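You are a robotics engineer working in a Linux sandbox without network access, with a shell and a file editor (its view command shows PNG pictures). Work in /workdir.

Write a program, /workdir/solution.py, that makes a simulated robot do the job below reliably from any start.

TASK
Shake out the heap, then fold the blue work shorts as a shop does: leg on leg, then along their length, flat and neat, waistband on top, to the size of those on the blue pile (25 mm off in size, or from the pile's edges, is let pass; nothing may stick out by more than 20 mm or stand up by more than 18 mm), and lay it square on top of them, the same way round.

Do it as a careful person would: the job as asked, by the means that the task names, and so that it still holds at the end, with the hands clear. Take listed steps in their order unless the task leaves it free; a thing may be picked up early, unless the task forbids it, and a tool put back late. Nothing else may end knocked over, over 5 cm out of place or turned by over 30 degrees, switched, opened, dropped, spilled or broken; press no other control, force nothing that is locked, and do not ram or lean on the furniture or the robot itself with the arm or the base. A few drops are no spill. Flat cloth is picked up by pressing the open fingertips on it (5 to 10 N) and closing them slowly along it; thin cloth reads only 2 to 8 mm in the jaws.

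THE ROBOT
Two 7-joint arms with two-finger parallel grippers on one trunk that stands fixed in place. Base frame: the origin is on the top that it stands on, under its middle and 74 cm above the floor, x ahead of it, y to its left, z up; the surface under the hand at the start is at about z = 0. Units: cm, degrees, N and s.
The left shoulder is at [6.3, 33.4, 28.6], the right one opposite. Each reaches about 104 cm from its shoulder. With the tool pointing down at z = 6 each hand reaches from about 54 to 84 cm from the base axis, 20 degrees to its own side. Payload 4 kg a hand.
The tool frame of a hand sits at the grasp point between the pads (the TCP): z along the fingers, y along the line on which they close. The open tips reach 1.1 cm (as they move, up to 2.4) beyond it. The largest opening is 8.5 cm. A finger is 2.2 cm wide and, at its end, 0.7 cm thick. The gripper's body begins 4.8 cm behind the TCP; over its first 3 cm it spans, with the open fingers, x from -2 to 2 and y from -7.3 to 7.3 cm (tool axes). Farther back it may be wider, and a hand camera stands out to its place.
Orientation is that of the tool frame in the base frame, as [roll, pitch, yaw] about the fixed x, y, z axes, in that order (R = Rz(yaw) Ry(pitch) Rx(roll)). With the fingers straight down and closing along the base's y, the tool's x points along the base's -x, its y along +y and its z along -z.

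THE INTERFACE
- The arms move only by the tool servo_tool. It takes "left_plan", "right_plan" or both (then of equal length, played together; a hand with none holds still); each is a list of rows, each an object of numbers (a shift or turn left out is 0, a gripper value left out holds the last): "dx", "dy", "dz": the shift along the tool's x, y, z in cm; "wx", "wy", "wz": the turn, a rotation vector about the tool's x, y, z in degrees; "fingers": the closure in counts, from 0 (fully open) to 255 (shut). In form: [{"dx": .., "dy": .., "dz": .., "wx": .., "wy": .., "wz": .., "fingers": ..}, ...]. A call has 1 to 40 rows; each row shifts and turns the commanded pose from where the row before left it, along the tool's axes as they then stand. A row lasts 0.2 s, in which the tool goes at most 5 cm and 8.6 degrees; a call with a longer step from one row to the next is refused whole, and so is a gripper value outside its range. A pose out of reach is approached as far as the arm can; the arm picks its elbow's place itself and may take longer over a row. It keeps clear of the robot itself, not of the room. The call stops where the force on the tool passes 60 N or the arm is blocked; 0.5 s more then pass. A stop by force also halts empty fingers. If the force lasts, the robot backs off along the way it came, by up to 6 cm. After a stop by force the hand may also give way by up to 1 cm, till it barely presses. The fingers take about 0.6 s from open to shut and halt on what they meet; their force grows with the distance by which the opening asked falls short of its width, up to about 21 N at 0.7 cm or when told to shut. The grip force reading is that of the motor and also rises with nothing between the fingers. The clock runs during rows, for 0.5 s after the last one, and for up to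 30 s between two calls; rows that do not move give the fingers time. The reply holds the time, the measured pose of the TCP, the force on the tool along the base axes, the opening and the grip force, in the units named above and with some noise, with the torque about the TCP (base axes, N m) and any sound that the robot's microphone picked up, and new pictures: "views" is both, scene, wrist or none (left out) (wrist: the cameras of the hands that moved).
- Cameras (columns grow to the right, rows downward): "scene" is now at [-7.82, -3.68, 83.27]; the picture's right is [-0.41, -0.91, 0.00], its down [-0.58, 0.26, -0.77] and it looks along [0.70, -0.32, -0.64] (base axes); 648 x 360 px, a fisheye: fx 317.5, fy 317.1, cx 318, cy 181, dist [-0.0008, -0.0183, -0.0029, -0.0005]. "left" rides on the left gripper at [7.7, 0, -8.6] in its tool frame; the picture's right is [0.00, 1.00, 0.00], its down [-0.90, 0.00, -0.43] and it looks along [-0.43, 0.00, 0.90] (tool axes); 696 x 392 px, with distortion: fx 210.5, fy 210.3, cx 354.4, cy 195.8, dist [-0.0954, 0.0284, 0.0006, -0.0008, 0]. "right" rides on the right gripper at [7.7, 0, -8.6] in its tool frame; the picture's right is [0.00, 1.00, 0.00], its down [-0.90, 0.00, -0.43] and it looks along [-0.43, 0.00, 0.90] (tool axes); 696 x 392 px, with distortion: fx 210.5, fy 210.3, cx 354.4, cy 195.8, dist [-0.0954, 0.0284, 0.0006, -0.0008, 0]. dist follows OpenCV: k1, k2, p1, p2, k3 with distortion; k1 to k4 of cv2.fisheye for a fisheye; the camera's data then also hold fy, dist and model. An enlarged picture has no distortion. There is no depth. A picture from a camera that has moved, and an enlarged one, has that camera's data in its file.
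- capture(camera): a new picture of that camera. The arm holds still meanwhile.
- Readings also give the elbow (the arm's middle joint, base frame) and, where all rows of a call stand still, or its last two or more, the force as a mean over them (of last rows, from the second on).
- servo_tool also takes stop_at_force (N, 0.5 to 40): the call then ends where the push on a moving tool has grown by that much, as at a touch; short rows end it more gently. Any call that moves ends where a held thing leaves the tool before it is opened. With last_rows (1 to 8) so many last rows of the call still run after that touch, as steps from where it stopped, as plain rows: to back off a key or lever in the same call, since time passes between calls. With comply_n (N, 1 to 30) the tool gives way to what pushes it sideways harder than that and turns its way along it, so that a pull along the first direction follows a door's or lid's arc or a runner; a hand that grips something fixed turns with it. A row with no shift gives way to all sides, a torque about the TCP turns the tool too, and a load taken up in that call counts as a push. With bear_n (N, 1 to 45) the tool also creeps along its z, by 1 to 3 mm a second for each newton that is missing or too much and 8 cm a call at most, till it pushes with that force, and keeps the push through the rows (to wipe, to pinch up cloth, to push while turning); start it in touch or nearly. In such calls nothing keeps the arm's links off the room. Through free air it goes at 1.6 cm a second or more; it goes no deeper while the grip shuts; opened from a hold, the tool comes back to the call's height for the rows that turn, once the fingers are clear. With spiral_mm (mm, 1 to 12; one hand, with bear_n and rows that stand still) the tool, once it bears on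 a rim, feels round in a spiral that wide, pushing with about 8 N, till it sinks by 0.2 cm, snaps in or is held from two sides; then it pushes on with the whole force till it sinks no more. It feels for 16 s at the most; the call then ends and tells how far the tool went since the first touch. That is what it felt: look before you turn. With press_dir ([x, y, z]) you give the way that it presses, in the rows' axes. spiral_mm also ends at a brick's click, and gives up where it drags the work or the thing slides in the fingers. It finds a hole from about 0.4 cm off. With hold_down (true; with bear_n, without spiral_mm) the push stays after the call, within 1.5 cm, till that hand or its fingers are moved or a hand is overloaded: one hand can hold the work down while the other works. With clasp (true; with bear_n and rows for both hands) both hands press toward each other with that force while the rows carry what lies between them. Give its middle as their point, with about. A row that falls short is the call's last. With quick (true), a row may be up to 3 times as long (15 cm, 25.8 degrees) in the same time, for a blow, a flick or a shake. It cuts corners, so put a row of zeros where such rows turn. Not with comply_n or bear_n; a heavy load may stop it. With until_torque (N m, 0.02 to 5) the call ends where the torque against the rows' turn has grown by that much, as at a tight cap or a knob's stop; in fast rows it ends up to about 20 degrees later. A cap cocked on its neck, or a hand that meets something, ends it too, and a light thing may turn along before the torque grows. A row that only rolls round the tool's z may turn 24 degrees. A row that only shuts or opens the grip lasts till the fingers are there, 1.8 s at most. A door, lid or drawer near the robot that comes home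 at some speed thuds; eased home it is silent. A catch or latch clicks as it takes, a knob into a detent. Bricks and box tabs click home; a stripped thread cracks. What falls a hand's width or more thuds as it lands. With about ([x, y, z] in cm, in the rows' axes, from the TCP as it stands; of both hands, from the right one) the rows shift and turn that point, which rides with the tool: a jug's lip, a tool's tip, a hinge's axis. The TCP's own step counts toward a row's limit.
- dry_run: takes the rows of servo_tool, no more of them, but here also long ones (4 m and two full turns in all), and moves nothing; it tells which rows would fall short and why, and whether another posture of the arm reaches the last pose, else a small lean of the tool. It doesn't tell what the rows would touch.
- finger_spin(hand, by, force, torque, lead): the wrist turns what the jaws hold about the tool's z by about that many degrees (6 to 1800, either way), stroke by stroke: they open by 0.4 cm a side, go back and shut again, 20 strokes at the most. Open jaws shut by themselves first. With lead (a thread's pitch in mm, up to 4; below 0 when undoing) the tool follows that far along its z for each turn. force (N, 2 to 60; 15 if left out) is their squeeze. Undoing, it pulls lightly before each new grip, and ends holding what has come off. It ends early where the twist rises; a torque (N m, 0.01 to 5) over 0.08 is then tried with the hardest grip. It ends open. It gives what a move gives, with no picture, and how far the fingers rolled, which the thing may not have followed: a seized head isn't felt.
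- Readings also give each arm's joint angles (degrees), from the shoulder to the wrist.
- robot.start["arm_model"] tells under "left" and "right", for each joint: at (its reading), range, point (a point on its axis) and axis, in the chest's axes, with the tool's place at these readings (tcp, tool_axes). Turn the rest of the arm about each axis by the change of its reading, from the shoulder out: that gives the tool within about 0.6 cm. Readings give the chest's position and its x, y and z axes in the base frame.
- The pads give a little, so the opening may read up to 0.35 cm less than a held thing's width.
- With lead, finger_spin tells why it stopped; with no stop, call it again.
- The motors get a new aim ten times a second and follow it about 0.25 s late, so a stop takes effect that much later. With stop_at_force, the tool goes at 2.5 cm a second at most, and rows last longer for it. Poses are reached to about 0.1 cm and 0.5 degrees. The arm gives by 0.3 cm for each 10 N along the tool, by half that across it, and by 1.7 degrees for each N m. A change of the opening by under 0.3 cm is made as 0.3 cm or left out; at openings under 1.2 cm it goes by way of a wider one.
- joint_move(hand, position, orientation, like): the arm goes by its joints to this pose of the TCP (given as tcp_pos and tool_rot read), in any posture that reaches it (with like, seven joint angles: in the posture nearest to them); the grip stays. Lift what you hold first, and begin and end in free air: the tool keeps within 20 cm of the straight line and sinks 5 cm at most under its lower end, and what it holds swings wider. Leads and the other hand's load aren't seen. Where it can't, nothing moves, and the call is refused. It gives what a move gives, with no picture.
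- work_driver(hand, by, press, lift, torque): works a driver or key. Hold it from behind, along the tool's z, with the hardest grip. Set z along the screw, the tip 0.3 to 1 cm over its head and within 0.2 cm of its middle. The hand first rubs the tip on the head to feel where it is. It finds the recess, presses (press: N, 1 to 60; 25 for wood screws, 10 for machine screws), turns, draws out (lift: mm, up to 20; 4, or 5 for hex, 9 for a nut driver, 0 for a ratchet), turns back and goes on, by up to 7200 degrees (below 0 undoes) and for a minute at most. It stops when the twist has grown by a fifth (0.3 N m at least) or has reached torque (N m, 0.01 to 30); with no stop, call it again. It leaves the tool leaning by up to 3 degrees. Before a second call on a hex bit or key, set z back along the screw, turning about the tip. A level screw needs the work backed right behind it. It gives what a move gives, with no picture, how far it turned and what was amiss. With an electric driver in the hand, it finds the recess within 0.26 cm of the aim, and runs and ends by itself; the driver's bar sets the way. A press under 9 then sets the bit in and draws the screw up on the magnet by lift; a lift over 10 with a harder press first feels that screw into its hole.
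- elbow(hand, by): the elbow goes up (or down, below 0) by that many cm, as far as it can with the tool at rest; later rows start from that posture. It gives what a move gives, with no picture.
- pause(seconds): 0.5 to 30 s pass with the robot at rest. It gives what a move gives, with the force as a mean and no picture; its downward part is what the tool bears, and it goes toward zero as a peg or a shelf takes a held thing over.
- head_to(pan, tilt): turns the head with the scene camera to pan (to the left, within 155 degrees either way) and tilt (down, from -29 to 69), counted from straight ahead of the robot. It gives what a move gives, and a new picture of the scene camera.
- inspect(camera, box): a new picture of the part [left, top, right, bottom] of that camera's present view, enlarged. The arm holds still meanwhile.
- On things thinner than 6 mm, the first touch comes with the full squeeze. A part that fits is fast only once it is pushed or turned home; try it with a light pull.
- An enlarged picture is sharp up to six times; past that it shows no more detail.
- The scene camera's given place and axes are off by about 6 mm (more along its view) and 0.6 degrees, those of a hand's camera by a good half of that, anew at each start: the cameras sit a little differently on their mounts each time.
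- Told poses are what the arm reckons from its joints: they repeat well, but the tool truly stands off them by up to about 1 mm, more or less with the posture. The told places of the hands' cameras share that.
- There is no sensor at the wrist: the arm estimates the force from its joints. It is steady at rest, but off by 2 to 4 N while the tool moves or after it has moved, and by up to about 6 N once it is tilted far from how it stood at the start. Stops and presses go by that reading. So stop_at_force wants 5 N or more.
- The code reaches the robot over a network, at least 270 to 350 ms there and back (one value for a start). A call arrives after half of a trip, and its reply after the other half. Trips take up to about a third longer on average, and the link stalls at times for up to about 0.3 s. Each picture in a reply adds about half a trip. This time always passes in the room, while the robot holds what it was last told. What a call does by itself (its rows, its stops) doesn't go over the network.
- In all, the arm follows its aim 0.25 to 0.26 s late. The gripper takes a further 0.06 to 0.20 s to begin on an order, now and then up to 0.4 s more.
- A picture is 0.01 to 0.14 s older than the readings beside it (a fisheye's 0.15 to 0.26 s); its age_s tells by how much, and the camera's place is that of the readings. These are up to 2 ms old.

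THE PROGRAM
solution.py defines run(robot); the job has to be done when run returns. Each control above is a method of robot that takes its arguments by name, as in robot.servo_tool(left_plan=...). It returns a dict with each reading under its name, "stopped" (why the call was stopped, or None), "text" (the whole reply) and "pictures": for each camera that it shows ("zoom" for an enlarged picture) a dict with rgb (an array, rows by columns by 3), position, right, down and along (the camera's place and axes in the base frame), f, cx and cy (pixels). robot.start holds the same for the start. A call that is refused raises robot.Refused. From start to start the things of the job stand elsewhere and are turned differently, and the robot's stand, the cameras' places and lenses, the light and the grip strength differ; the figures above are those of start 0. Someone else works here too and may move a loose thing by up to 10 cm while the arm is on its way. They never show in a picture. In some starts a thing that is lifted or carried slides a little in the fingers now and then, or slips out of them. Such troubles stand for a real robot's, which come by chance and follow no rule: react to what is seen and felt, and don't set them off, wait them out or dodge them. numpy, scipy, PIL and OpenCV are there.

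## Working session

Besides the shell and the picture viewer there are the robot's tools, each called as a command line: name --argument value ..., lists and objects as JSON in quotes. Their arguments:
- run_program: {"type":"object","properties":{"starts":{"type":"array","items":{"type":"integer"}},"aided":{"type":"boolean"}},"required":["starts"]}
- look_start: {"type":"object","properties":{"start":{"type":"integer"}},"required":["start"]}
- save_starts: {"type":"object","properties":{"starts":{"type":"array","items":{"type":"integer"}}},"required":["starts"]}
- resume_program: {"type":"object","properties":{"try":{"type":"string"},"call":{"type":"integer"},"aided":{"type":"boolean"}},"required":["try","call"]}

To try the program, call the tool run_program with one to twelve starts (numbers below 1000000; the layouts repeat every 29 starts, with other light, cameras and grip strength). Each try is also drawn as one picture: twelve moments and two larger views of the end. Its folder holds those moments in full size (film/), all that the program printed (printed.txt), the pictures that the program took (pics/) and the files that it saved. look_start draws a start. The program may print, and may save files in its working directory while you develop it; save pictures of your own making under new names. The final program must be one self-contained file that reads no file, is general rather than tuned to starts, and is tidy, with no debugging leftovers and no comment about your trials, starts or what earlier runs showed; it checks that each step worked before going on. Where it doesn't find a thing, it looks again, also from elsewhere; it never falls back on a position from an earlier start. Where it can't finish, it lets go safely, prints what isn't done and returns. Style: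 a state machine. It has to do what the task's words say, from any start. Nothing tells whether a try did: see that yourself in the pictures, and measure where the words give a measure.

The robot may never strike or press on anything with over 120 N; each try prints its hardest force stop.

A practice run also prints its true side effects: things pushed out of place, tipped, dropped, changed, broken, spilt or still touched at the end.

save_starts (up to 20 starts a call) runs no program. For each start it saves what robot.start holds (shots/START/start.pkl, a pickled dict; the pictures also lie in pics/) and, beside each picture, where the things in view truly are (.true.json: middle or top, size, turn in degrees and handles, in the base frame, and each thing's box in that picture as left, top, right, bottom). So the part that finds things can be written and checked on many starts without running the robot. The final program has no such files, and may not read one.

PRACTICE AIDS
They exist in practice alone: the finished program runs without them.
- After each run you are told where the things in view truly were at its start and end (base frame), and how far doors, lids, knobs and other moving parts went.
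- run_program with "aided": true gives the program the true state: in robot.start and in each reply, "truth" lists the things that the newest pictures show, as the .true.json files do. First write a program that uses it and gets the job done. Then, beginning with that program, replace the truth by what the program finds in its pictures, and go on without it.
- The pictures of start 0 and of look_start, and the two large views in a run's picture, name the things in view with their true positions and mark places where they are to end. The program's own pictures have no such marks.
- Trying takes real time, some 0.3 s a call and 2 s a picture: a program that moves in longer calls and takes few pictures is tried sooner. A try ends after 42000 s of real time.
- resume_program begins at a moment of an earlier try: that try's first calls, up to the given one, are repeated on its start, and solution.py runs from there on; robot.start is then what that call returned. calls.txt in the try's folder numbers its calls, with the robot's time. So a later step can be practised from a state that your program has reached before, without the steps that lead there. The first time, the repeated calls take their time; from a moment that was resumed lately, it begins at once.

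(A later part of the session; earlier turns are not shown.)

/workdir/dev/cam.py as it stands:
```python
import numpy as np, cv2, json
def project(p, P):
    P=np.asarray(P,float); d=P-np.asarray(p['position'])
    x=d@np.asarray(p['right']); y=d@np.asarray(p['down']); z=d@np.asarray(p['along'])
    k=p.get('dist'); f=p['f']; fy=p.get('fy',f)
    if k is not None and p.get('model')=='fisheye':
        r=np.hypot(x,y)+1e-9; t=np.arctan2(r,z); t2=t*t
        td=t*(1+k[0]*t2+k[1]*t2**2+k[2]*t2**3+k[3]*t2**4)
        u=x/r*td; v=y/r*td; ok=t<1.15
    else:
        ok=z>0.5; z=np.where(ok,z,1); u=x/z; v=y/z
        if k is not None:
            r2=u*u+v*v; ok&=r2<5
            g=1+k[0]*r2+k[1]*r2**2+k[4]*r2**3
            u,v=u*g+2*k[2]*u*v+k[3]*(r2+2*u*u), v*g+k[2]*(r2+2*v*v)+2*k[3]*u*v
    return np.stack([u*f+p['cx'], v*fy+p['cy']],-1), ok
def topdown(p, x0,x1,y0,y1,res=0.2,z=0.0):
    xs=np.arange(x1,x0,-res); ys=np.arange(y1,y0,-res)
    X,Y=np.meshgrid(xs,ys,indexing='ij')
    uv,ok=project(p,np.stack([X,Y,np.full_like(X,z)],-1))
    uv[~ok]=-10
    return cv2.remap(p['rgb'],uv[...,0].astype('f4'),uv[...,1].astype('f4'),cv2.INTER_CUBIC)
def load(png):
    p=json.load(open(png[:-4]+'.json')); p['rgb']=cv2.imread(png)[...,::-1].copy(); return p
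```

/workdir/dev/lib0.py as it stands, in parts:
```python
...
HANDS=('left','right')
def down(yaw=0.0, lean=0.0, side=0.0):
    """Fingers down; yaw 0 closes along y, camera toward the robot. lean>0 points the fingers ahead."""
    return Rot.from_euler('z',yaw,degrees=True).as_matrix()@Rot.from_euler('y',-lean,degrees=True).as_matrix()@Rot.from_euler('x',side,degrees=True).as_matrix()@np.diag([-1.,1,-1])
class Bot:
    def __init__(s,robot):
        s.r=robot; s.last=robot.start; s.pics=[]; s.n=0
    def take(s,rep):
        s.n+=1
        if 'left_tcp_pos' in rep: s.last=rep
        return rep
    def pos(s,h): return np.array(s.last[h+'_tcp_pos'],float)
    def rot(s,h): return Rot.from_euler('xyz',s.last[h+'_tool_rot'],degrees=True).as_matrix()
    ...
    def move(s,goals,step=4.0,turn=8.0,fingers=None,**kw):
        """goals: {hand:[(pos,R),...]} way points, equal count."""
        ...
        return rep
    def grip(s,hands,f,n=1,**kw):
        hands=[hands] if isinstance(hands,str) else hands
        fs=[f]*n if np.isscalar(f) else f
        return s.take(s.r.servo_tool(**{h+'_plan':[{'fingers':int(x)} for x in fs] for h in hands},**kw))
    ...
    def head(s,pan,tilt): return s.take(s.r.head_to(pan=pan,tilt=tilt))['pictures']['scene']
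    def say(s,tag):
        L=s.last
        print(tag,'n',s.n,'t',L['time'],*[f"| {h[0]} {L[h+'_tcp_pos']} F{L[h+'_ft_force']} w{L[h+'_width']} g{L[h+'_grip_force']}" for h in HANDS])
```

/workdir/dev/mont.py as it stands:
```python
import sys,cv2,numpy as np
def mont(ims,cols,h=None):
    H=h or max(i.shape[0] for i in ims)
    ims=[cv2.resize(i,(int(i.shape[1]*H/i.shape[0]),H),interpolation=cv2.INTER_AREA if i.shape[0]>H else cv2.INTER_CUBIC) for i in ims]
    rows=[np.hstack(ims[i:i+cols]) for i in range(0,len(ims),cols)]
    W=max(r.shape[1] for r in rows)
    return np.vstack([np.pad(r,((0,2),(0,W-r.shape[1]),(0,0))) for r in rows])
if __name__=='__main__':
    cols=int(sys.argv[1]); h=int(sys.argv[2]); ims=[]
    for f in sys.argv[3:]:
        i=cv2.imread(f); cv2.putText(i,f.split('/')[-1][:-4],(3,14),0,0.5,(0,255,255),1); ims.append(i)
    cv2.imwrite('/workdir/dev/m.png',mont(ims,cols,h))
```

View /workdir/dev/m.png

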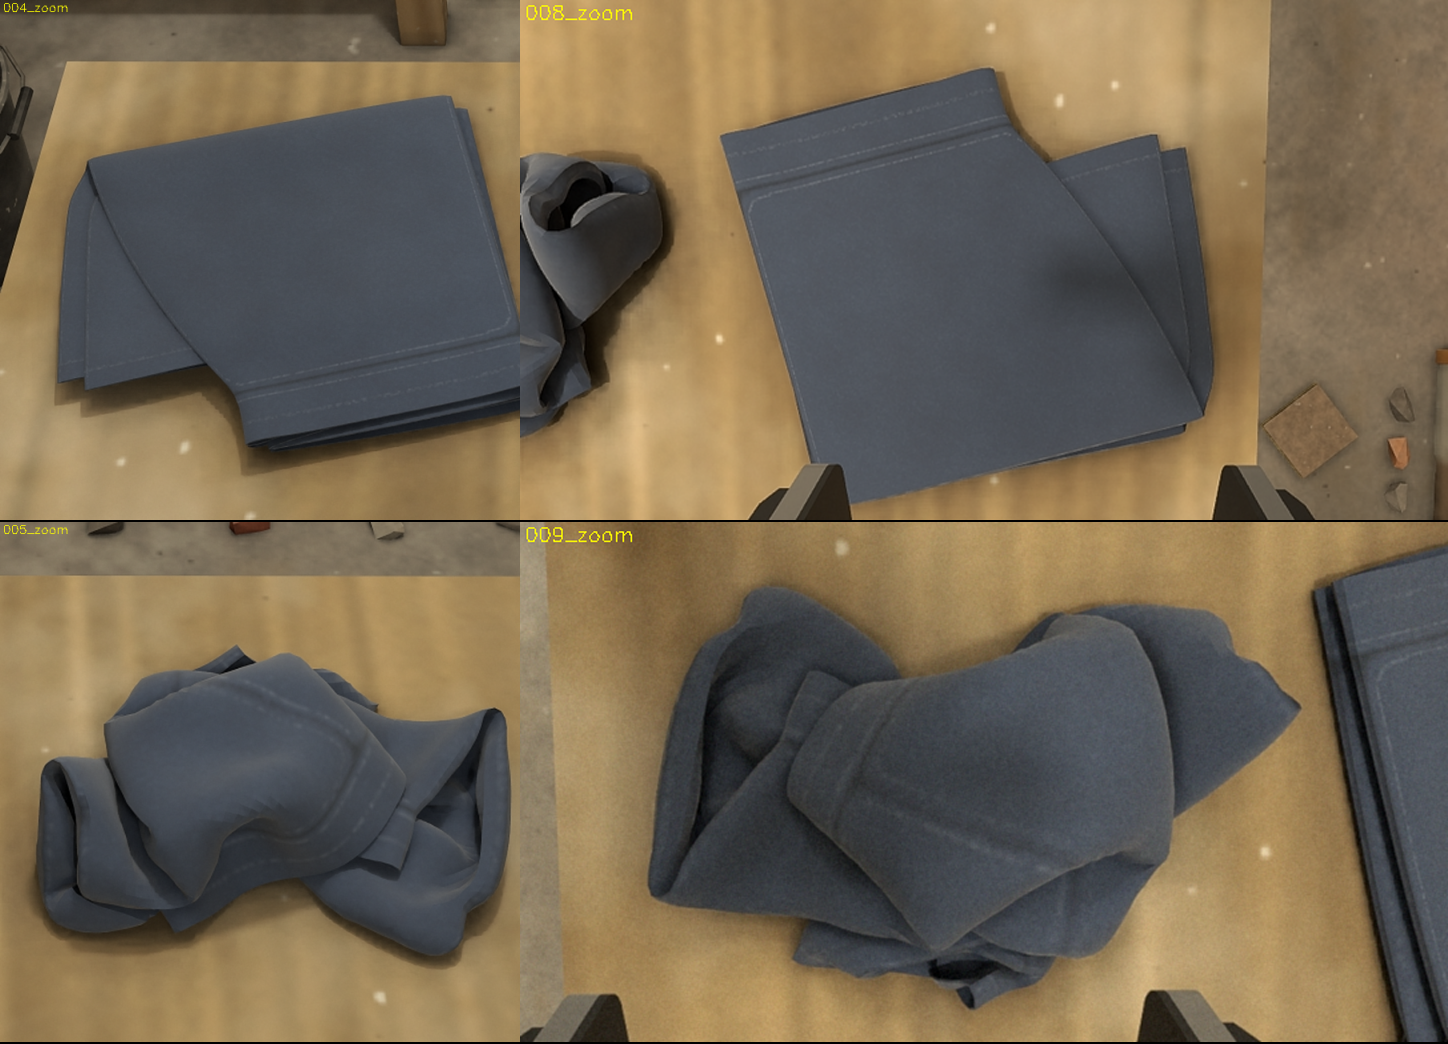

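```bash
cd /workdir; cat >> dev/lib0.py <<'E'
class Arm:
    def __init__(s,start,h):
        m=start['arm_model'][h]; s.at=np.array(m['at']); s.lim=np.array(m['range'])
        C=np.array(start['chest axes']).T; c=np.array(start['chest position'])
        s.pt=np.array(m['point'])@C.T+c; s.ax=np.array(m['axis'])@C.T; s.ax/=np.linalg.norm(s.ax,axis=1)[:,None]
        s.tcp=C@np.array(m['tcp'])+c; s.R=C@np.array(m['tool_axes']).T
    def fk(s,q):
        Rs=Rot.from_rotvec(s.ax*np.radians(q-s.at)[:,None]).as_matrix()
        R=np.eye(3); t=np.zeros(3); P=[];A=[]
        for i in range(7):
            P.append(R@s.pt[i]+t); A.append(R@s.ax[i])
            t=R@(s.pt[i]-Rs[i]@s.pt[i])+t; R=R@Rs[i]
        return R@s.tcp+t,R@s.R,np.array(P),np.array(A)
    def ik(s,p,Q,q,pref=None,n=80):
        q=np.array(q,float); pref=q.copy() if pref is None else np.array(pref,float)
        W=np.array([0,0,1,0,1,0,0.])
        for k in range(n):
            t,R,P,A=s.fk(q)
            e=np.r_[p-t,30*Rot.from_matrix(Q@R.T).as_rotvec()]
            J=np.vstack([np.cross(A,t-P).T,30*A.T])
            Ji=J.T@np.linalg.inv(J@J.T+4*np.eye(6))
            d=Ji@e
            if k<n-15: d+=0.3*(np.eye(7)-np.linalg.pinv(J)@J)@(W*np.radians(pref-q))
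            d*=min(1,0.3/(np.abs(d).max()+1e-9))
            q=np.clip(q+np.degrees(d),s.lim[:,0],s.lim[:,1])
        return q,np.linalg.norm(e)
E
cat > dev/k.py <<'E'
exec(open('dev/lib0.py').read())
s=pickle.load(open('shots/1/start.pkl','rb'))
np.set_printoptions(precision=1,suppress=True)
for h in HANDS:
    a=Arm(s,h); print(h,a.fk(np.zeros(7)))
    print(a.fk(a.at)[0],s[h+'_tcp_pos'])
    sg=1 if h=='left' else -1
    for P,R in [((40,sg*33,30),down(180)),((40,sg*10,30),down(180)),((40,sg*10,30),down(90)),((50,0,70),down(0,90)@down(0).T@down(180)),((50,0,85),down(0,90)@down(0).T@down(180)),((50,sg*20,60),down(0,45)@down(0).T@down(180))]:
        print(P,*a.ik(np.array(P,float),R,[0,20,0,90,0,70,0]))
for i in range(29):
    s=pickle.load(open(f'shots/{i}/start.pkl','rb')); print(i,s['left_joint angles'],s['right_joint angles'])
E
python3 dev/k.py
```

```text
left (array([  6. ,  32.9, 133.1]), array([[-1.,  0.,  0.],
       [-0., -1., -0.],
       [ 0., -0.,  1.]]), array([[  6. ,  33. ,  15.8],
       [  6. ,  33.5,  28.6],
       [  6. ,  34.2,  49.6],
       [  6. ,  33.5,  70.7],
       [  6. ,  32.9,  91.5],
       [  6. ,  32.9, 102.1],
       [  6. ,  32.8, 118.8]]), array([[ 0.,  0., -1.],
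       [ 0.,  1.,  0.],
       [ 0., -0.,  1.],
       [ 0.,  1.,  0.],
       [ 0., -0.,  1.],
       [-0.,  1.,  0.],
       [ 0., -0.,  1.]]))
[53.6  9.2 28.8] [53.54, 9.18, 28.77]
(40, 33, 30) [ -0.2   5.5   0.  102.2   0.   72.4   0.2] 2.5534412255437264e-14
(40, 10, 30) [ 33.9  14.7  -0.   90.6  -0.   74.6 -33.9] 2.2094523897332956e-14
(40, 10, 30) [33.9 14.7 -0.  90.6 -0.  74.6 56.1] 2.8617193015306163e-14
(50, 0, 70) [ 75.3   5.3   7.9  85.5  89.6  67.4 -90.9] 4.851992872801827e-14
(50, 0, 85) [ 84.6  10.7  23.7  51.2  71.6  67.1 -58.4] 3.195905685001264e-14
(50, 20, 60) [ 25.5  -4.9  -3.9  73.7  21.2  71.5 -29. ] 3.2112947396780874e-14
right (array([  6. , -32.9, 133.1]), array([[-1., -0.,  0.],
       [ 0., -1.,  0.],
       [ 0.,  0.,  1.]]), array([[  6. , -33. ,  15.8],
       [  6. , -33.6,  28.6],
       [  6. , -34.2,  49.6],
       [  6. , -33.6,  70.7],
       [  6. , -32.9,  91.5],
       [  6. , -32.9, 102.1],
       [  6. , -32.9, 118.9]]), array([[ 0.,  0.,  1.],
       [ 0.,  1.,  0.],
       [-0., -0., -1.],
       [ 0.,  1., -0.],
       [-0., -0., -1.],
       [ 0.,  1., -0.],
       [-0., -0., -1.]]))
[ 35.2 -29.6  34.9] [35.19, -29.58, 34.83]
(40, -33, 30) [ -0.2   5.5  -0.  102.2  -0.   72.4   0.2] 1.9364958105195033e-14
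(40, -10, 30) [ 33.9  14.8  -0.   90.6  -0.   74.6 -33.9] 2.1999049754402267e-14
(40, -10, 30) [  33.9   14.8   -0.    90.6   -0.    74.6 -123.9] 1.0674103615466998e-14
(50, 0, 70) [ 75.4   5.4   8.   85.5  89.6  67.4 -90.9] 3.982947332214887e-14
(50, 0, 85) [ 84.6  10.8  23.8  51.1  71.5  67.1 -58.3] 5.757466214651689e-14
(50, -20, 60) [ 25.6  -4.9  -3.9  73.7  21.3  71.5 -29.1] 2.4676594757175262e-14
0 [36.5, 40.0, -23.2, 55.8, 14.7, 86.7, 124.4] [-7.6, 6.1, 26.5, 91.4, -2.8, 83.1, -145.6]
1 [10.7, 35.0, -30.6, 66.1, 17.1, 83.2, 141.3] [110.7, -32.5, 65.4, 102.6, 29.2, 92.0, 132.0]
2 [2.7, 24.4, -41.3, 82.1, 16.0, 79.5, 135.7] [36.3, 28.5, 65.4, 84.7, -25.9, 83.3, -150.5]
3 [8.2, 21.3, -28.5, 87.7, 10.4, 73.7, 141.8] [-36.6, 34.2, -73.5, 91.7, 33.3, 79.3, 139.4]
4 [22.4, 23.4, -18.3, 66.4, 7.1, 91.3, 140.9] [111.8, -32.4, 66.5, 102.8, 29.4, 91.1, 131.6]
5 [6.1, 20.9, -33.1, 80.9, 11.4, 81.5, 140.9] [-49.5, 38.6, -90.8, 93.5, 38.6, 87.7, 136.7]
6 [24.7, 12.1, -17.2, 88.8, 3.6, 79.5, 137.9] [27.4, 31.8, 54.2, 83.3, -25.9, 78.0, -152.0]
7 [9.8, 35.3, -30.4, 70.0, 17.4, 79.1, 141.1] [-48.3, 35.0, -87.9, 89.3, 35.0, 89.4, 140.3]
8 [19.6, 36.5, -21.5, 57.5, 12.6, 88.0, 142.4] [-36.2, 32.5, -73.5, 88.2, 31.3, 82.8, 141.2]
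9 [48.5, 38.2, 6.3, 40.0, -4.1, 101.9, 135.7] [-1.4, 6.1, 32.4, 92.6, -3.3, 82.3, -146.0]
10 [10.1, 36.1, -33.7, 64.6, 19.2, 84.5, 139.6] [-37.6, 34.9, -74.7, 92.6, 34.2, 79.1, 138.7]
11 [23.8, 11.4, -17.2, 89.1, 3.4, 80.0, 138.7] [-52.6, 41.4, -93.9, 97.6, 41.4, 86.9, 134.6]
12 [35.4, 41.8, -0.4, 46.4, 0.3, 91.7, 144.3] [-7.6, 22.8, 33.1, 84.8, -12.6, 76.1, -138.3]
13 [15.2, 25.1, -25.5, 84.5, 11.0, 72.9, 138.2] [94.0, -21.4, 64.5, 102.0, 19.3, 87.7, 148.1]
14 [18.5, 22.4, -20.6, 75.4, 7.7, 83.7, 141.4] [-42.9, 29.7, -79.0, 83.8, 29.1, 89.9, 145.5]
15 [7.7, 21.5, -31.5, 81.9, 11.3, 79.7, 140.7] [32.4, 27.2, 62.0, 89.9, -24.3, 77.6, -147.7]
16 [24.1, 24.5, -17.9, 64.5, 7.3, 91.9, 139.8] [112.4, -30.7, 66.8, 98.9, 28.1, 93.8, 133.1]
17 [15.3, 24.3, -27.8, 74.1, 11.1, 84.2, 137.9] [31.8, 28.4, 60.0, 90.1, -25.1, 76.0, -148.6]
18 [6.0, 18.7, -30.0, 81.9, 9.4, 81.8, 144.0] [118.5, -38.3, 79.1, 96.8, 37.6, 91.4, 138.7]
19 [-13.6, 17.3, 26.5, 89.6, -8.0, 74.8, -138.8] [46.2, 23.3, -1.2, 84.8, 0.5, 71.9, 132.5]
20 [40.7, 32.7, -3.1, 50.0, 1.7, 97.4, 136.9] [-3.1, 21.3, 37.7, 78.3, -12.9, 84.7, -139.9]
21 [5.8, 21.8, -33.2, 84.9, 12.0, 76.9, 140.2] [-35.0, 32.7, -73.2, 87.0, 31.4, 83.6, 140.8]
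22 [40.9, 31.3, -0.4, 52.2, 0.2, 96.5, 138.8] [-4.4, 9.8, 27.4, 95.0, -4.7, 76.3, -147.4]
23 [13.6, 21.8, -24.6, 81.7, 9.1, 78.4, 141.6] [-48.2, 41.5, -90.4, 97.0, 41.9, 85.0, 133.1]
24 [14.1, 21.1, -23.7, 79.2, 8.4, 81.4, 142.3] [-46.9, 40.7, -89.1, 95.5, 40.9, 85.2, 133.8]
25 [-21.2, 12.7, 20.6, 85.2, -4.5, 82.9, -138.0] [48.8, 23.6, -0.5, 70.9, 0.1, 85.4, 130.8]
26 [16.0, 22.9, -23.1, 80.1, 8.9, 78.7, 140.6] [32.8, 29.7, 65.0, 85.9, -27.0, 81.5, -146.8]
27 [19.9, 22.4, -19.9, 69.9, 7.6, 89.0, 141.5] [-48.9, 38.8, -90.3, 93.7, 38.9, 87.4, 136.3]
28 [23.5, 12.2, -18.6, 88.6, 3.9, 79.8, 137.7] [14.1, 33.3, 51.2, 76.9, -25.6, 81.5, -144.1]
```

```bash
cd /workdir; python3 - <<'E'
s=open('dev/lib0.py').read()
s=s.replace("class Bot:",'''def tool(yaw=0.0, lean=0.0, spin=0.0):
    """camera away from the robot at yaw 0; lean tips fingers toward yaw direction; spin about tool z."""
    return Rot.from_euler('ZY',[yaw,-lean],degrees=True).as_matrix()@np.diag([1.,-1,-1])@Rot.from_euler('z',-spin,degrees=True).as_matrix()
class Bot:''')
s=s.replace("s.r=robot; s.last=robot.start; s.pics=[]; s.n=0","s.r=robot; s.last=robot.start; s.pics=[]; s.n=0; s.t0=time.time(); s.truth=robot.start.get('truth')\n        s.arm={h:Arm(robot.start if 'arm_model' in robot.start else pickle.load(open('/workdir/shots/1/start.pkl','rb')),h) for h in HANDS}")
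s=s.replace("        if 'left_tcp_pos' in rep: s.last=rep\n","        if 'left_tcp_pos' in rep: s.last=rep\n        if rep.get('truth'): s.truth=rep['truth']\n")
s=s.replace("    def grip(s,",'''    def jmove(s,h,p,R):
        p=np.array(p,float); sg=1 if h=='left' else -1
        az=np.degrees(np.arctan2(p[1]-33*sg,p[0]-6))
        q,e=s.arm[h].ik(p,R,[-sg*az,20,0,90,0,70,0])
        return s.take(s.r.joint_move(hand=h,position=p.tolist(),orientation=Rot.from_matrix(R).as_euler('xyz',degrees=True).tolist(),like=q.tolist()))
    def shorts(s):
        tr=s.truth['things'] if isinstance(s.truth,dict) else s.truth
        for t in tr or []:
            if t['name']=='blue work shorts': return t
    def tell(s):
        t=s.shorts()
        if t: print('   T',{k:v for k,v in t.items() if k not in('name','box','corners')})
    def joints(s): print('   J',s.last['left_joint angles'],s.last['right_joint angles'])
    def grip(s,''')
s=s.replace("print(tag,'n',s.n,","print(tag,'n',s.n,'cpu',round(time.time()-s.t0),")
open('dev/lib0.py','w').write(s)
E
cat > dev/e1.py <<'E'
def run(robot):
    b=Bot(robot); print(type(b.truth))
    print(b.jmove('left',(35,45,35),tool())['text'][:0]); b.jmove('right',(35,-45,35),tool()); b.joints(); b.say('home')
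    p=b.head(0,55); b.tell()
    b.move({'right':[((43,-13,15),tool(0))]},views='wrist'); b.say('over'); b.joints()
    b.move({'right':[((43.5,-13,5),tool(0))]}); b.say('over')
    r=b.move({'right':[((43.5,-13,-1),tool(0))]},step=0.5,stop_at_force=6,views='both'); b.say('touch')
    r=b.grip('right',list(np.linspace(20,255,12))+[255]*3,bear_n=7,views='both'); b.say('shut'); print(r['text'])
    b.move({'right':[((43.5,-13,15),tool(0))]},step=2,views='both'); b.say('lift'); b.tell()
    b.head(0,35)
    b.move({'right':[((43.5,-13,40),tool(0,20))]},step=3,views='both'); b.say('lift'); b.tell();b.joints()
    b.head(0,25)
    b.move({'right':[((45,-13,78),tool(20,80))]},step=3,views='both'); b.say('lift'); b.tell();b.joints()
E
cat dev/lib0.py dev/e1.py > solution.py
```

```text
(no output)
```

run_program --starts '[1]' --aided true

```text
start 1: the program ran to its end; ended at 42 s after 12 calls; force stops 0; side effects: work shorts is still touched; picture: runs/006_start1/film.png
truly, at the start (base frame, cm): blue work shorts middle [51.6, -17.5, 3.2], its own corners (two of the hem, then the upper outer ends) [[47.2, -13.1, 0.1], [48.0, -24.2, 0.1], [45.5, -25.6, 2.6], [43.0, -12.3, 0.5]], the middle of its top edge [49.8, -25.9, 4.5], 20% lying open; folded blue work shorts middle [50.1, 20.1, 2.4], turned 105.0 degrees; folded blue work shorts middle [52.0, 19.7, 0.8], turned 102.0 degrees
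truly, at the end (base frame, cm): blue work shorts middle [49.5, -12.8, 61.3], its own corners (two of the hem, then the upper outer ends) [[47.7, -2.3, 51.0], [54.2, -12.4, 32.9], [45.8, -18.3, 49.2], [48.4, -11.8, 76.9]], the middle of its top edge [44.6, -11.5, 67.3], 11% lying open; folded blue work shorts middle [50.1, 20.1, 2.4], turned 105.0 degrees
0.7, -1.4, 0.7] w8.53 g0.3
STOP stopped in row 9 (right hand): the force on the tool changed by as much as was asked; the commanded pose now lies on the row's line, as far along as the tool got
touch n 6 cpu 41 t 23.1 | l [34.97, 44.95, 34.95] F[0.0, -2.0, -1.2] w8.53 g0.1 | r [43.55, -13.05, 2.09] F[1.1, -1.9, 2.5] w8.53 g0.3
shut n 7 cpu 95 t 28.4 | l [34.97, 44.95, 34.96] F[0.1, -2.0, -1.2] w8.53 g0.1 | r [43.59, -12.98, 3.24] F[-0.9, -0.6, 7.3] w0.85 g17.6
time: 28.4
left_tcp_pos: [34.97, 44.95, 34.96]
left_tool_rot: [-179.9, 0.0, -0.1]
left_ft_force: [0.1, -2.0, -1.2]
left_mean force: [0.04, -2.03, -1.21]
left_wrist_torque: [0.36, -0.15, 0.07]
left_width: 8.53
left_grip_force: 0.1
left_joint angles: [-18.6, 0.2, 4.0, 98.5, 0.1, 81.2, 22.7]
left_elbow: [6.0, 33.61, 70.72]
right_tcp_pos: [43.59, -12.98, 3.24]
right_tool_rot: [180.0, -0.2, 0.2]
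right_ft_force: [-0.9, -0.6, 7.3]
right_mean force: [0.13, 0.86, 9.53]
right_wrist_torque: [0.35, 0.1, -0.11]
right_width: 0.85
right_grip_force: 17.6
right_joint angles: [26.3, 39.1, -2.3, 110.3, 3.0, 30.4, -30.4]
right_elbow: [30.01, -21.7, 61.29]
right joints allow a turn about the tool's z of: [210.0, -260.0]
chest position: [0.02, -0.02, 28.59]
chest axes: [[1.0, 0.0, 0.0001], [0.0, 1.0, 0.0], [-0.0001, 0.0, 1.0]]
head pan, tilt: [0.0, 55.1]
lift n 8 cpu 122 t 30.8 | l [34.97, 44.95, 34.95] F[0.0, -2.1, -1.2] w8.53 g0.0 | r [43.41, -13.09, 14.76] F[1.1, -1.9, -1.1] w0.75 g15.3
   T {'centre': [50.8, -18.2, 5.7], 'top_z': 19.3, 'own_corners': [[47.9, -14.6, 0.1], [48.0, -24.2, 0.1], [45.2, -25.6, 2.3], [43.4, -13.8, 11.1]], 'lies_open': 0.19, 'neck': [43.4, -22.4, 9.0]}
lift n 10 cpu 158 t 35.8 | l [34.97, 44.95, 34.95] F[0.1, -2.0, -1.1] w8.53 g0.0 | r [43.56, -13.02, 40.03] F[1.2, -1.0, -3.2] w0.75 g15.3
   T {'centre': [47.7, -13.9, 22.6], 'top_z': 43.6, 'own_corners': [[41.4, -5.8, 9.7], [49.3, -15.3, 0.1], [43.3, -20.8, 14.0], [44.7, -13.1, 36.3]], 'lies_open': 0.12, 'neck': [38.6, -17.7, 32.1]}
   J [-18.6, 0.2, 4.0, 98.5, 0.1, 81.2, 22.7] [32.8, 3.1, -3.6, 89.5, 12.5, 71.5, -38.6]
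lift n 12 cpu 204 t 41.3 | l [34.97, 44.95, 34.95] F[0.0, -2.1, -1.2] w8.53 g0.1 | r [45.08, -13.04, 77.95] F[3.7, -2.2, -0.5] w0.65 g13.0
   T {'centre': [49.4, -12.5, 61.2], 'top_z': 81.0, 'own_corners': [[47.8, -1.6, 50.9], [53.5, -11.0, 32.4], [45.4, -18.2, 49.1], [48.4, -11.8, 76.8]], 'lies_open': 0.11, 'neck': [44.4, -11.5, 67.2]}
   J [-18.6, 0.2, 4.0, 98.5, 0.1, 81.2, 22.7] [36.8, -18.7, -2.4, 80.2, 28.1, 43.0, -25.6]
```

```bash
cd /workdir; R=$(ls -d runs/* | tail -1); cat $R/printed.txt | cut -c1-330; ls $R/pics/*.png | xargs -n1 basename | tr '\n' ' '
```

```text
<class 'list'>

   J [-18.6, 0.2, 4.0, 98.5, 0.1, 81.2, 22.7] [-7.6, 0.1, 15.3, 98.5, -0.1, 81.6, 22.9]
home n 2 cpu 10 t 13.9 | l [34.97, 44.95, 34.95] F[0.0, -2.0, -1.1] w8.53 g0.1 | r [35.0, -44.98, 35.03] F[0.3, -0.7, 2.2] w8.53 g0.1
   T {'centre': [51.6, -17.5, 3.2], 'top_z': 9.5, 'own_corners': [[47.2, -13.1, 0.1], [48.0, -24.2, 0.1], [45.5, -25.6, 2.6], [43.0, -12.3, 0.5]], 'lies_open': 0.2, 'neck': [49.8, -25.9, 4.5]}
over n 4 cpu 16 t 18.9 | l [34.97, 44.96, 34.96] F[0.0, -2.1, -1.2] w8.53 g0.2 | r [43.09, -13.02, 14.92] F[0.3, -1.1, 0.0] w8.53 g0.1
   J [-18.6, 0.2, 4.0, 98.5, 0.1, 81.2, 22.7] [25.6, 26.0, -3.6, 104.9, 2.1, 49.2, -30.2]
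over n 5 cpu 20 t 20.5 | l [34.97, 44.95, 34.96] F[0.0, -2.0, -1.4] w8.53 g0.0 | r [43.52, -13.06, 5.05] F[0.7, -1.4, 0.7] w8.53 g0.3
STOP stopped in row 9 (right hand): the force on the tool changed by as much as was asked; the commanded pose now lies on the row's line, as far along as the tool got
touch n 6 cpu 41 t 23.1 | l [34.97, 44.95, 34.95] F[0.0, -2.0, -1.2] w8.53 g0.1 | r [43.55, -13.05, 2.09] F[1.1, -1.9, 2.5] w8.53 g0.3
shut n 7 cpu 95 t 28.4 | l [34.97, 44.95, 34.96] F[0.1, -2.0, -1.2] w8.53 g0.1 | r [43.59, -12.98, 3.24] F[-0.9, -0.6, 7.3] w0.85 g17.6
time: 28.4
left_tcp_pos: [34.97, 44.95, 34.96]
left_tool_rot: [-179.9, 0.0, -0.1]
left_ft_force: [0.1, -2.0, -1.2]
left_mean force: [0.04, -2.03, -1.21]
left_wrist_torque: [0.36, -0.15, 0.07]
left_width: 8.53
left_grip_force: 0.1
left_joint angles: [-18.6, 0.2, 4.0, 98.5, 0.1, 81.2, 22.7]
left_elbow: [6.0, 33.61, 70.72]
right_tcp_pos: [43.59, -12.98, 3.24]
right_tool_rot: [180.0, -0.2, 0.2]
right_ft_force: [-0.9, -0.6, 7.3]
right_mean force: [0.13, 0.86, 9.53]
right_wrist_torque: [0.35, 0.1, -0.11]
right_width: 0.85
right_grip_force: 17.6
right_joint angles: [26.3, 39.1, -2.3, 110.3, 3.0, 30.4, -30.4]
right_elbow: [30.01, -21.7, 61.29]
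right joints allow a turn about the tool's z of: [210.0, -260.0]
chest position: [0.02, -0.02, 28.59]
chest axes: [[1.0, 0.0, 0.0001], [0.0, 1.0, 0.0], [-0.0001, 0.0, 1.0]]
head pan, tilt: [0.0, 55.1]
lift n 8 cpu 122 t 30.8 | l [34.97, 44.95, 34.95] F[0.0, -2.1, -1.2] w8.53 g0.0 | r [43.41, -13.09, 14.76] F[1.1, -1.9, -1.1] w0.75 g15.3
   T {'centre': [50.8, -18.2, 5.7], 'top_z': 19.3, 'own_corners': [[47.9, -14.6, 0.1], [48.0, -24.2, 0.1], [45.2, -25.6, 2.3], [43.4, -13.8, 11.1]], 'lies_open': 0.19, 'neck': [43.4, -22.4, 9.0]}
lift n 10 cpu 158 t 35.8 | l [34.97, 44.95, 34.95] F[0.1, -2.0, -1.1] w8.53 g0.0 | r [43.56, -13.02, 40.03] F[1.2, -1.0, -3.2] w0.75 g15.3
   T {'centre': [47.7, -13.9, 22.6], 'top_z': 43.6, 'own_corners': [[41.4, -5.8, 9.7], [49.3, -15.3, 0.1], [43.3, -20.8, 14.0], [44.7, -13.1, 36.3]], 'lies_open': 0.12, 'neck': [38.6, -17.7, 32.1]}
   J [-18.6, 0.2, 4.0, 98.5, 0.1, 81.2, 22.7] [32.8, 3.1, -3.6, 89.5, 12.5, 71.5, -38.6]
lift n 12 cpu 204 t 41.3 | l [34.97, 44.95, 34.95] F[0.0, -2.1, -1.2] w8.53 g0.1 | r [45.08, -13.04, 77.95] F[3.7, -2.2, -0.5] w0.65 g13.0
   T {'centre': [49.4, -12.5, 61.2], 'top_z': 81.0, 'own_corners': [[47.8, -1.6, 50.9], [53.5, -11.0, 32.4], [45.4, -18.2, 49.1], [48.4, -11.8, 76.8]], 'lies_open': 0.11, 'neck': [44.4, -11.5, 67.2]}
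   J [-18.6, 0.2, 4.0, 98.5, 0.1, 81.2, 22.7] [36.8, -18.7, -2.4, 80.2, 28.1, 43.0, -25.6]
000_left.png 000_right.png 000_scene.png 005_scene.png 006_right.png 008_right.png 008_scene.png 009_right.png 009_scene.png 010_right.png 010_scene.png 011_scene.png 012_right.png 012_scene.png 013_scene.png 014_right.png 014_scene.png 
```

```bash
cd /workdir/runs/006_start1/pics; python3 ../../../dev/mont.py 3 360 008_right.png 009_right.png 009_scene.png 010_right.png 010_scene.png 012_right.png 012_scene.png 014_right.png 014_scene.png
```

```text
(no output)
```

View /workdir/dev/m.png

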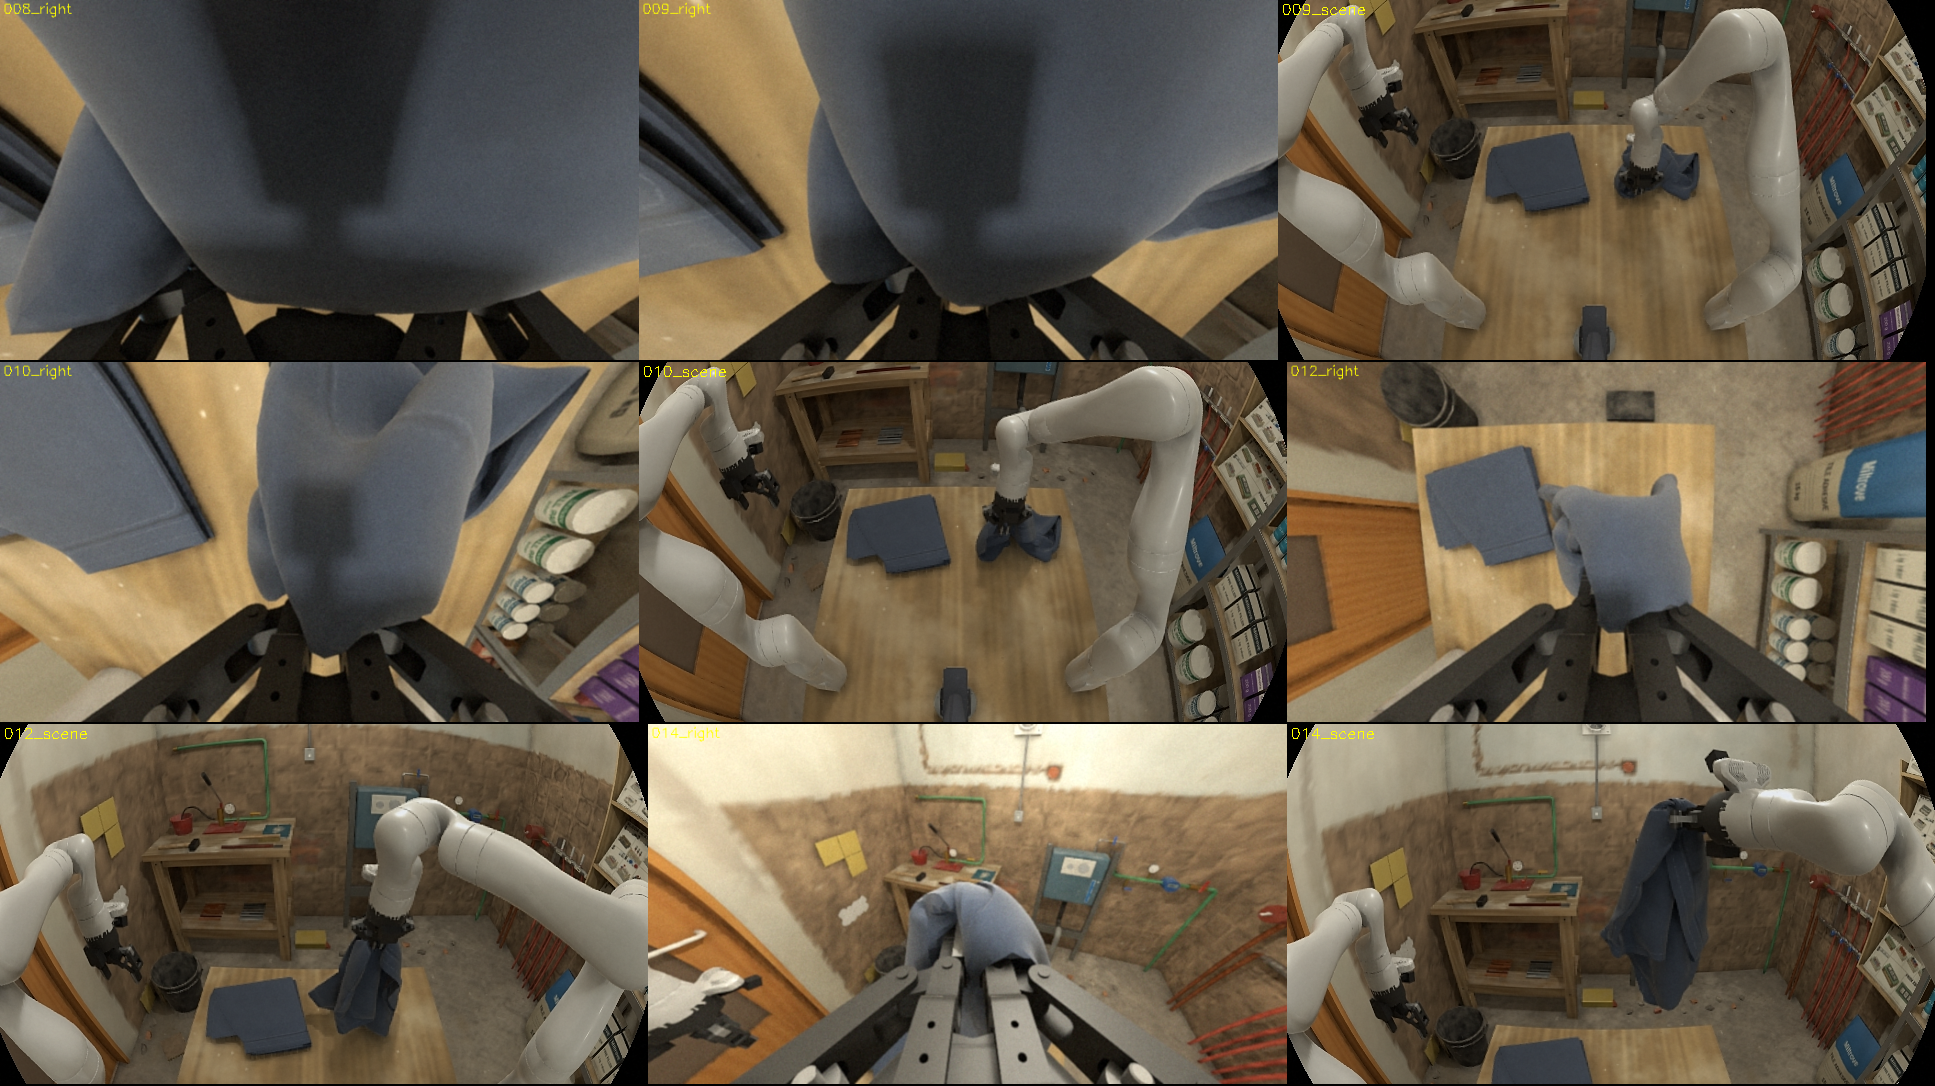

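```bash
cd /workdir; which gcc g++ cc clang; python3 -c "import numba" ; cat >> dev/cam.py <<'E'
def ray(p,uv):
    uv=np.asarray(uv,float).reshape(-1,1,2); K=np.array([[p['f'],0,p['cx']],[0,p.get('fy',p['f']),p['cy']],[0,0,1]])
    k=p.get('dist')
    if k is None: n=(uv[:,0]-[p['cx'],p['cy']])/p['f']
    elif p['model']=='fisheye': n=cv2.fisheye.undistortPoints(uv,K,np.array(k))[:,0]
    else: n=cv2.undistortPointsIter(uv,K,np.array(k),None,None,(3,30,1e-6))[:,0]
    d=n[:,:1]*np.array(p['right'])+n[:,1:]*np.array(p['down'])+np.array(p['along'])
    return d/np.linalg.norm(d,axis=1)[:,None]
def tri(obs):
    A=np.zeros((3,3));b=np.zeros(3)
    for p,uv in obs:
        d=ray(p,uv)[0]; M=np.eye(3)-np.outer(d,d); A+=M; b+=M@np.array(p['position'])
    return np.linalg.solve(A,b)
def onz(p,uv,z):
    d=ray(p,uv); o=np.array(p['position']); return o+d*((z-o[2])/d[:,2])[:,None]
E
python3 - <<'E'
import sys; sys.path.insert(0,'/workdir/dev')
from cam import *
np.set_printoptions(precision=1,suppress=True)
d='/workdir/runs/005_start1/pics/'
s=load(d+'005_zoom.png'); w=load(d+'009_zoom.png')
S=lambda x,y:(s,(x*648/520,(y-522)*648/520)); W=lambda x,y:(w,((x-520)*390/520,(y-522)*390/520))
for n,o in dict(rlobe=[S(500,710),W(650,892)],llobe=[S(48,758),W(1300,707)],tab=[S(400,870),W(805,672)],top=[S(290,655),W(935,948)],band=[S(405,775),W(790,780)],far=[S(238,647),W(972,1005)],rnear=[S(450,952),W(760,590)]).items(): print(n,tri(o))
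p=load(d+'008_zoom.png')
for x,y in [(721,135),(994,68),(1008,125),(1050,160),(1130,272),(1204,415),(1157,135),(850,502)]:
    print(onz(p,((x-520)*390/520,y*390/520),3.2 if x!=1157 else 2.2))
E
```

```text
rlobe [ 56.1 -33.2   4.6]
llobe [48.1 -4.   9.6]
tab [ 45.  -25.6   2.8]
top [ 58.5 -19.4   7.2]
band [ 50.6 -26.2   4.9]
far [ 62.1 -17.1   3.9]
rnear [ 40.2 -28.2   1.1]
[[41.1  2.1  3.2]]
[[36.8 20.4  3.2]]
[[40.5 21.3  3.2]]
[[42.8 24.1  3.2]]
[[50.2 29.6  3.2]]
[[60.  34.8  3.2]]
[[40.8 31.5  2.2]]
[[66.1 10.2  3.2]]which: no gcc in (/usr/local/sbin:/usr/local/bin:/usr/sbin:/usr/bin:/sbin:/bin)
which: no g++ in (/usr/local/sbin:/usr/local/bin:/usr/sbin:/usr/bin:/sbin:/bin)
which: no cc in (/usr/local/sbin:/usr/local/bin:/usr/sbin:/usr/bin:/sbin:/bin)
which: no clang in (/usr/local/sbin:/usr/local/bin:/usr/sbin:/usr/bin:/sbin:/bin)
Traceback (most recent call last):
  File "<string>", line 1, in <module>
    import numba
ModuleNotFoundError: No module named 'numba'
```

```bash
cd /workdir; cat > dev/c.py <<'E'
import pickle,sys; sys.path.insert(0,'dev')
from cam import *
ims=[]
for i in range(29):
    s=pickle.load(open(f'shots/{i}/start.pkl','rb')); out=[]
    for c in ['scene','left','right']:
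        p=s['pictures'][c]; im=cv2.GaussianBlur(p['rgb'].astype('f4'),(0,0),1.0)
        ch=(im[...,2]-im[...,0])/(im.sum(-1)+15)
        t=[t for t in json.load(open(f'shots/{i}/pics/000_{c}.true.json'))['things'] if t['name']=='blue work shorts']
        if t:
            uv,_=project(p,np.array(t[0]['centre'])+[0,0,3]); u,v=uv.astype(int)
            if 0<v<im.shape[0] and 0<u<im.shape[1]: out.append(f'{c} {im[v,u].round()} {ch[v,u]:.2f} p10 {np.percentile(ch,10):.2f}')
        if i in(2,9,12,25) : ims.append(cv2.resize(cv2.applyColorMap(np.clip(128+ch*600,0,255).astype('u1'),cv2.COLORMAP_JET),(520,290)))
    print(i,out)
cv2.imwrite('dev/m.png',np.vstack([np.hstack(ims[r*3:r*3+3]) for r in range(4)]))
E
python3 dev/c.py | sed 's/  */ /g'
```

```text
0 ['scene [51. 53. 60.] 0.05 p10 -0.24', 'left [81. 81. 88.] 0.03 p10 -0.21', 'right [76. 77. 87.] 0.04 p10 -0.22']
1 ['scene [72. 77. 83.] 0.05 p10 -0.20', 'left [84. 88. 95.] 0.04 p10 -0.25', 'right [84. 90. 98.] 0.05 p10 -0.21']
2 ['scene [102. 102. 108.] 0.02 p10 -0.23', 'left [123. 121. 131.] 0.02 p10 -0.32', 'right [ 93. 94. 100.] 0.02 p10 -0.22']
3 ['scene [56. 59. 65.] 0.05 p10 -0.21', 'left [ 98. 101. 110.] 0.04 p10 -0.32', 'right [ 88. 92. 103.] 0.05 p10 -0.19']
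4 ['scene [71. 75. 82.] 0.05 p10 -0.19', 'left [ 91. 97. 105.] 0.05 p10 -0.28', 'right [133. 141. 149.] 0.04 p10 -0.19']
5 ['scene [57. 58. 58.] 0.01 p10 -0.22', 'left [90. 91. 96.] 0.02 p10 -0.34', 'right [103. 102. 107.] 0.01 p10 -0.22']
6 ['scene [74. 77. 81.] 0.03 p10 -0.21', 'left [94. 83. 66.] -0.11 p10 -0.34', 'right [136. 139. 143.] 0.02 p10 -0.21']
7 ['scene [75. 80. 86.] 0.05 p10 -0.20', 'left [123. 125. 129.] 0.02 p10 -0.28', 'right [102. 104. 114.] 0.03 p10 -0.21']
8 ['scene [64. 66. 70.] 0.03 p10 -0.21', 'left [88. 88. 95.] 0.03 p10 -0.30', 'right [ 92. 92. 102.] 0.03 p10 -0.21']
9 ['scene [57. 59. 63.] 0.03 p10 -0.22', 'left [79. 82. 86.] 0.03 p10 -0.22', 'right [ 89. 92. 100.] 0.04 p10 -0.22']
10 ['scene [53. 57. 60.] 0.04 p10 -0.21', 'left [82. 85. 91.] 0.04 p10 -0.29', 'right [ 95. 98. 103.] 0.02 p10 -0.21']
11 ['scene [ 91. 93. 101.] 0.04 p10 -0.20', 'left [128. 119. 106.] -0.06 p10 -0.31', 'right [54. 52. 51.] -0.02 p10 -0.18']
12 ['scene [73. 85. 96.] 0.09 p10 -0.17', 'left [110. 117. 131.] 0.06 p10 -0.20', 'right [81. 88. 97.] 0.06 p10 -0.19']
13 ['scene [58. 63. 74.] 0.08 p10 -0.21', 'left [77. 82. 95.] 0.07 p10 -0.25', 'right [77. 81. 92.] 0.06 p10 -0.20']
14 ['scene [92. 93. 97.] 0.02 p10 -0.21', 'left [122. 126. 134.] 0.03 p10 -0.30', 'right [ 92. 97. 106.] 0.04 p10 -0.20']
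15 ['scene [73. 70. 75.] 0.01 p10 -0.28', 'left [110. 110. 121.] 0.03 p10 -0.33', 'right [115. 113. 120.] 0.01 p10 -0.22']
16 ['scene [69. 68. 75.] 0.03 p10 -0.22', 'left [78. 81. 93.] 0.05 p10 -0.31', 'right [ 91. 92. 102.] 0.04 p10 -0.20']
17 ['scene [88. 79. 80.] -0.03 p10 -0.27', 'left [ 94. 93. 101.] 0.02 p10 -0.34', 'right [ 95. 95. 104.] 0.03 p10 -0.22']
18 ['scene [ 90. 96. 100.] 0.03 p10 -0.20', 'left [116. 115. 119.] 0.01 p10 -0.34', 'right [ 98. 101. 109.] 0.03 p10 -0.20']
19 ['scene [78. 81. 87.] 0.03 p10 -0.19', 'left [54. 46. 35.] -0.13 p10 -0.21', 'right [76. 76. 76.] -0.00 p10 -0.19']
20 ['scene [62. 65. 73.] 0.05 p10 -0.21', 'left [68. 67. 73.] 0.02 p10 -0.23', 'right [82. 86. 95.] 0.05 p10 -0.21']
21 ['scene [66. 67. 73.] 0.03 p10 -0.26', 'left [78. 83. 89.] 0.04 p10 -0.32', 'right [126. 127. 134.] 0.02 p10 -0.21']
22 ['scene [83. 88. 99.] 0.06 p10 -0.18', 'left [87. 88. 95.] 0.03 p10 -0.21', 'right [79. 81. 94.] 0.05 p10 -0.20']
23 ['scene [68. 70. 78.] 0.04 p10 -0.20', 'left [104. 100. 112.] 0.02 p10 -0.34', 'right [ 84. 88. 102.] 0.06 p10 -0.18']
24 ['scene [71. 73. 82.] 0.04 p10 -0.19', 'left [ 85. 89. 102.] 0.06 p10 -0.30', 'right [ 81. 87. 100.] 0.07 p10 -0.18']
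25 ['scene [73. 70. 72.] -0.01 p10 -0.24', 'left [109. 112. 122.] 0.04 p10 -0.22', 'right [120. 122. 127.] 0.02 p10 -0.22']
26 ['scene [ 87. 94. 104.] 0.06 p10 -0.18', 'left [120. 123. 126.] 0.01 p10 -0.32', 'right [116. 114. 119.] 0.01 p10 -0.23']
27 ['scene [66. 69. 73.] 0.03 p10 -0.21', 'left [87. 91. 97.] 0.03 p10 -0.32', 'right [81. 83. 92.] 0.04 p10 -0.20']
28 ['scene [78. 83. 90.] 0.05 p10 -0.19', 'left [86. 74. 62.] -0.10 p10 -0.35', 'right [ 96. 96. 105.] 0.03 p10 -0.22']
```

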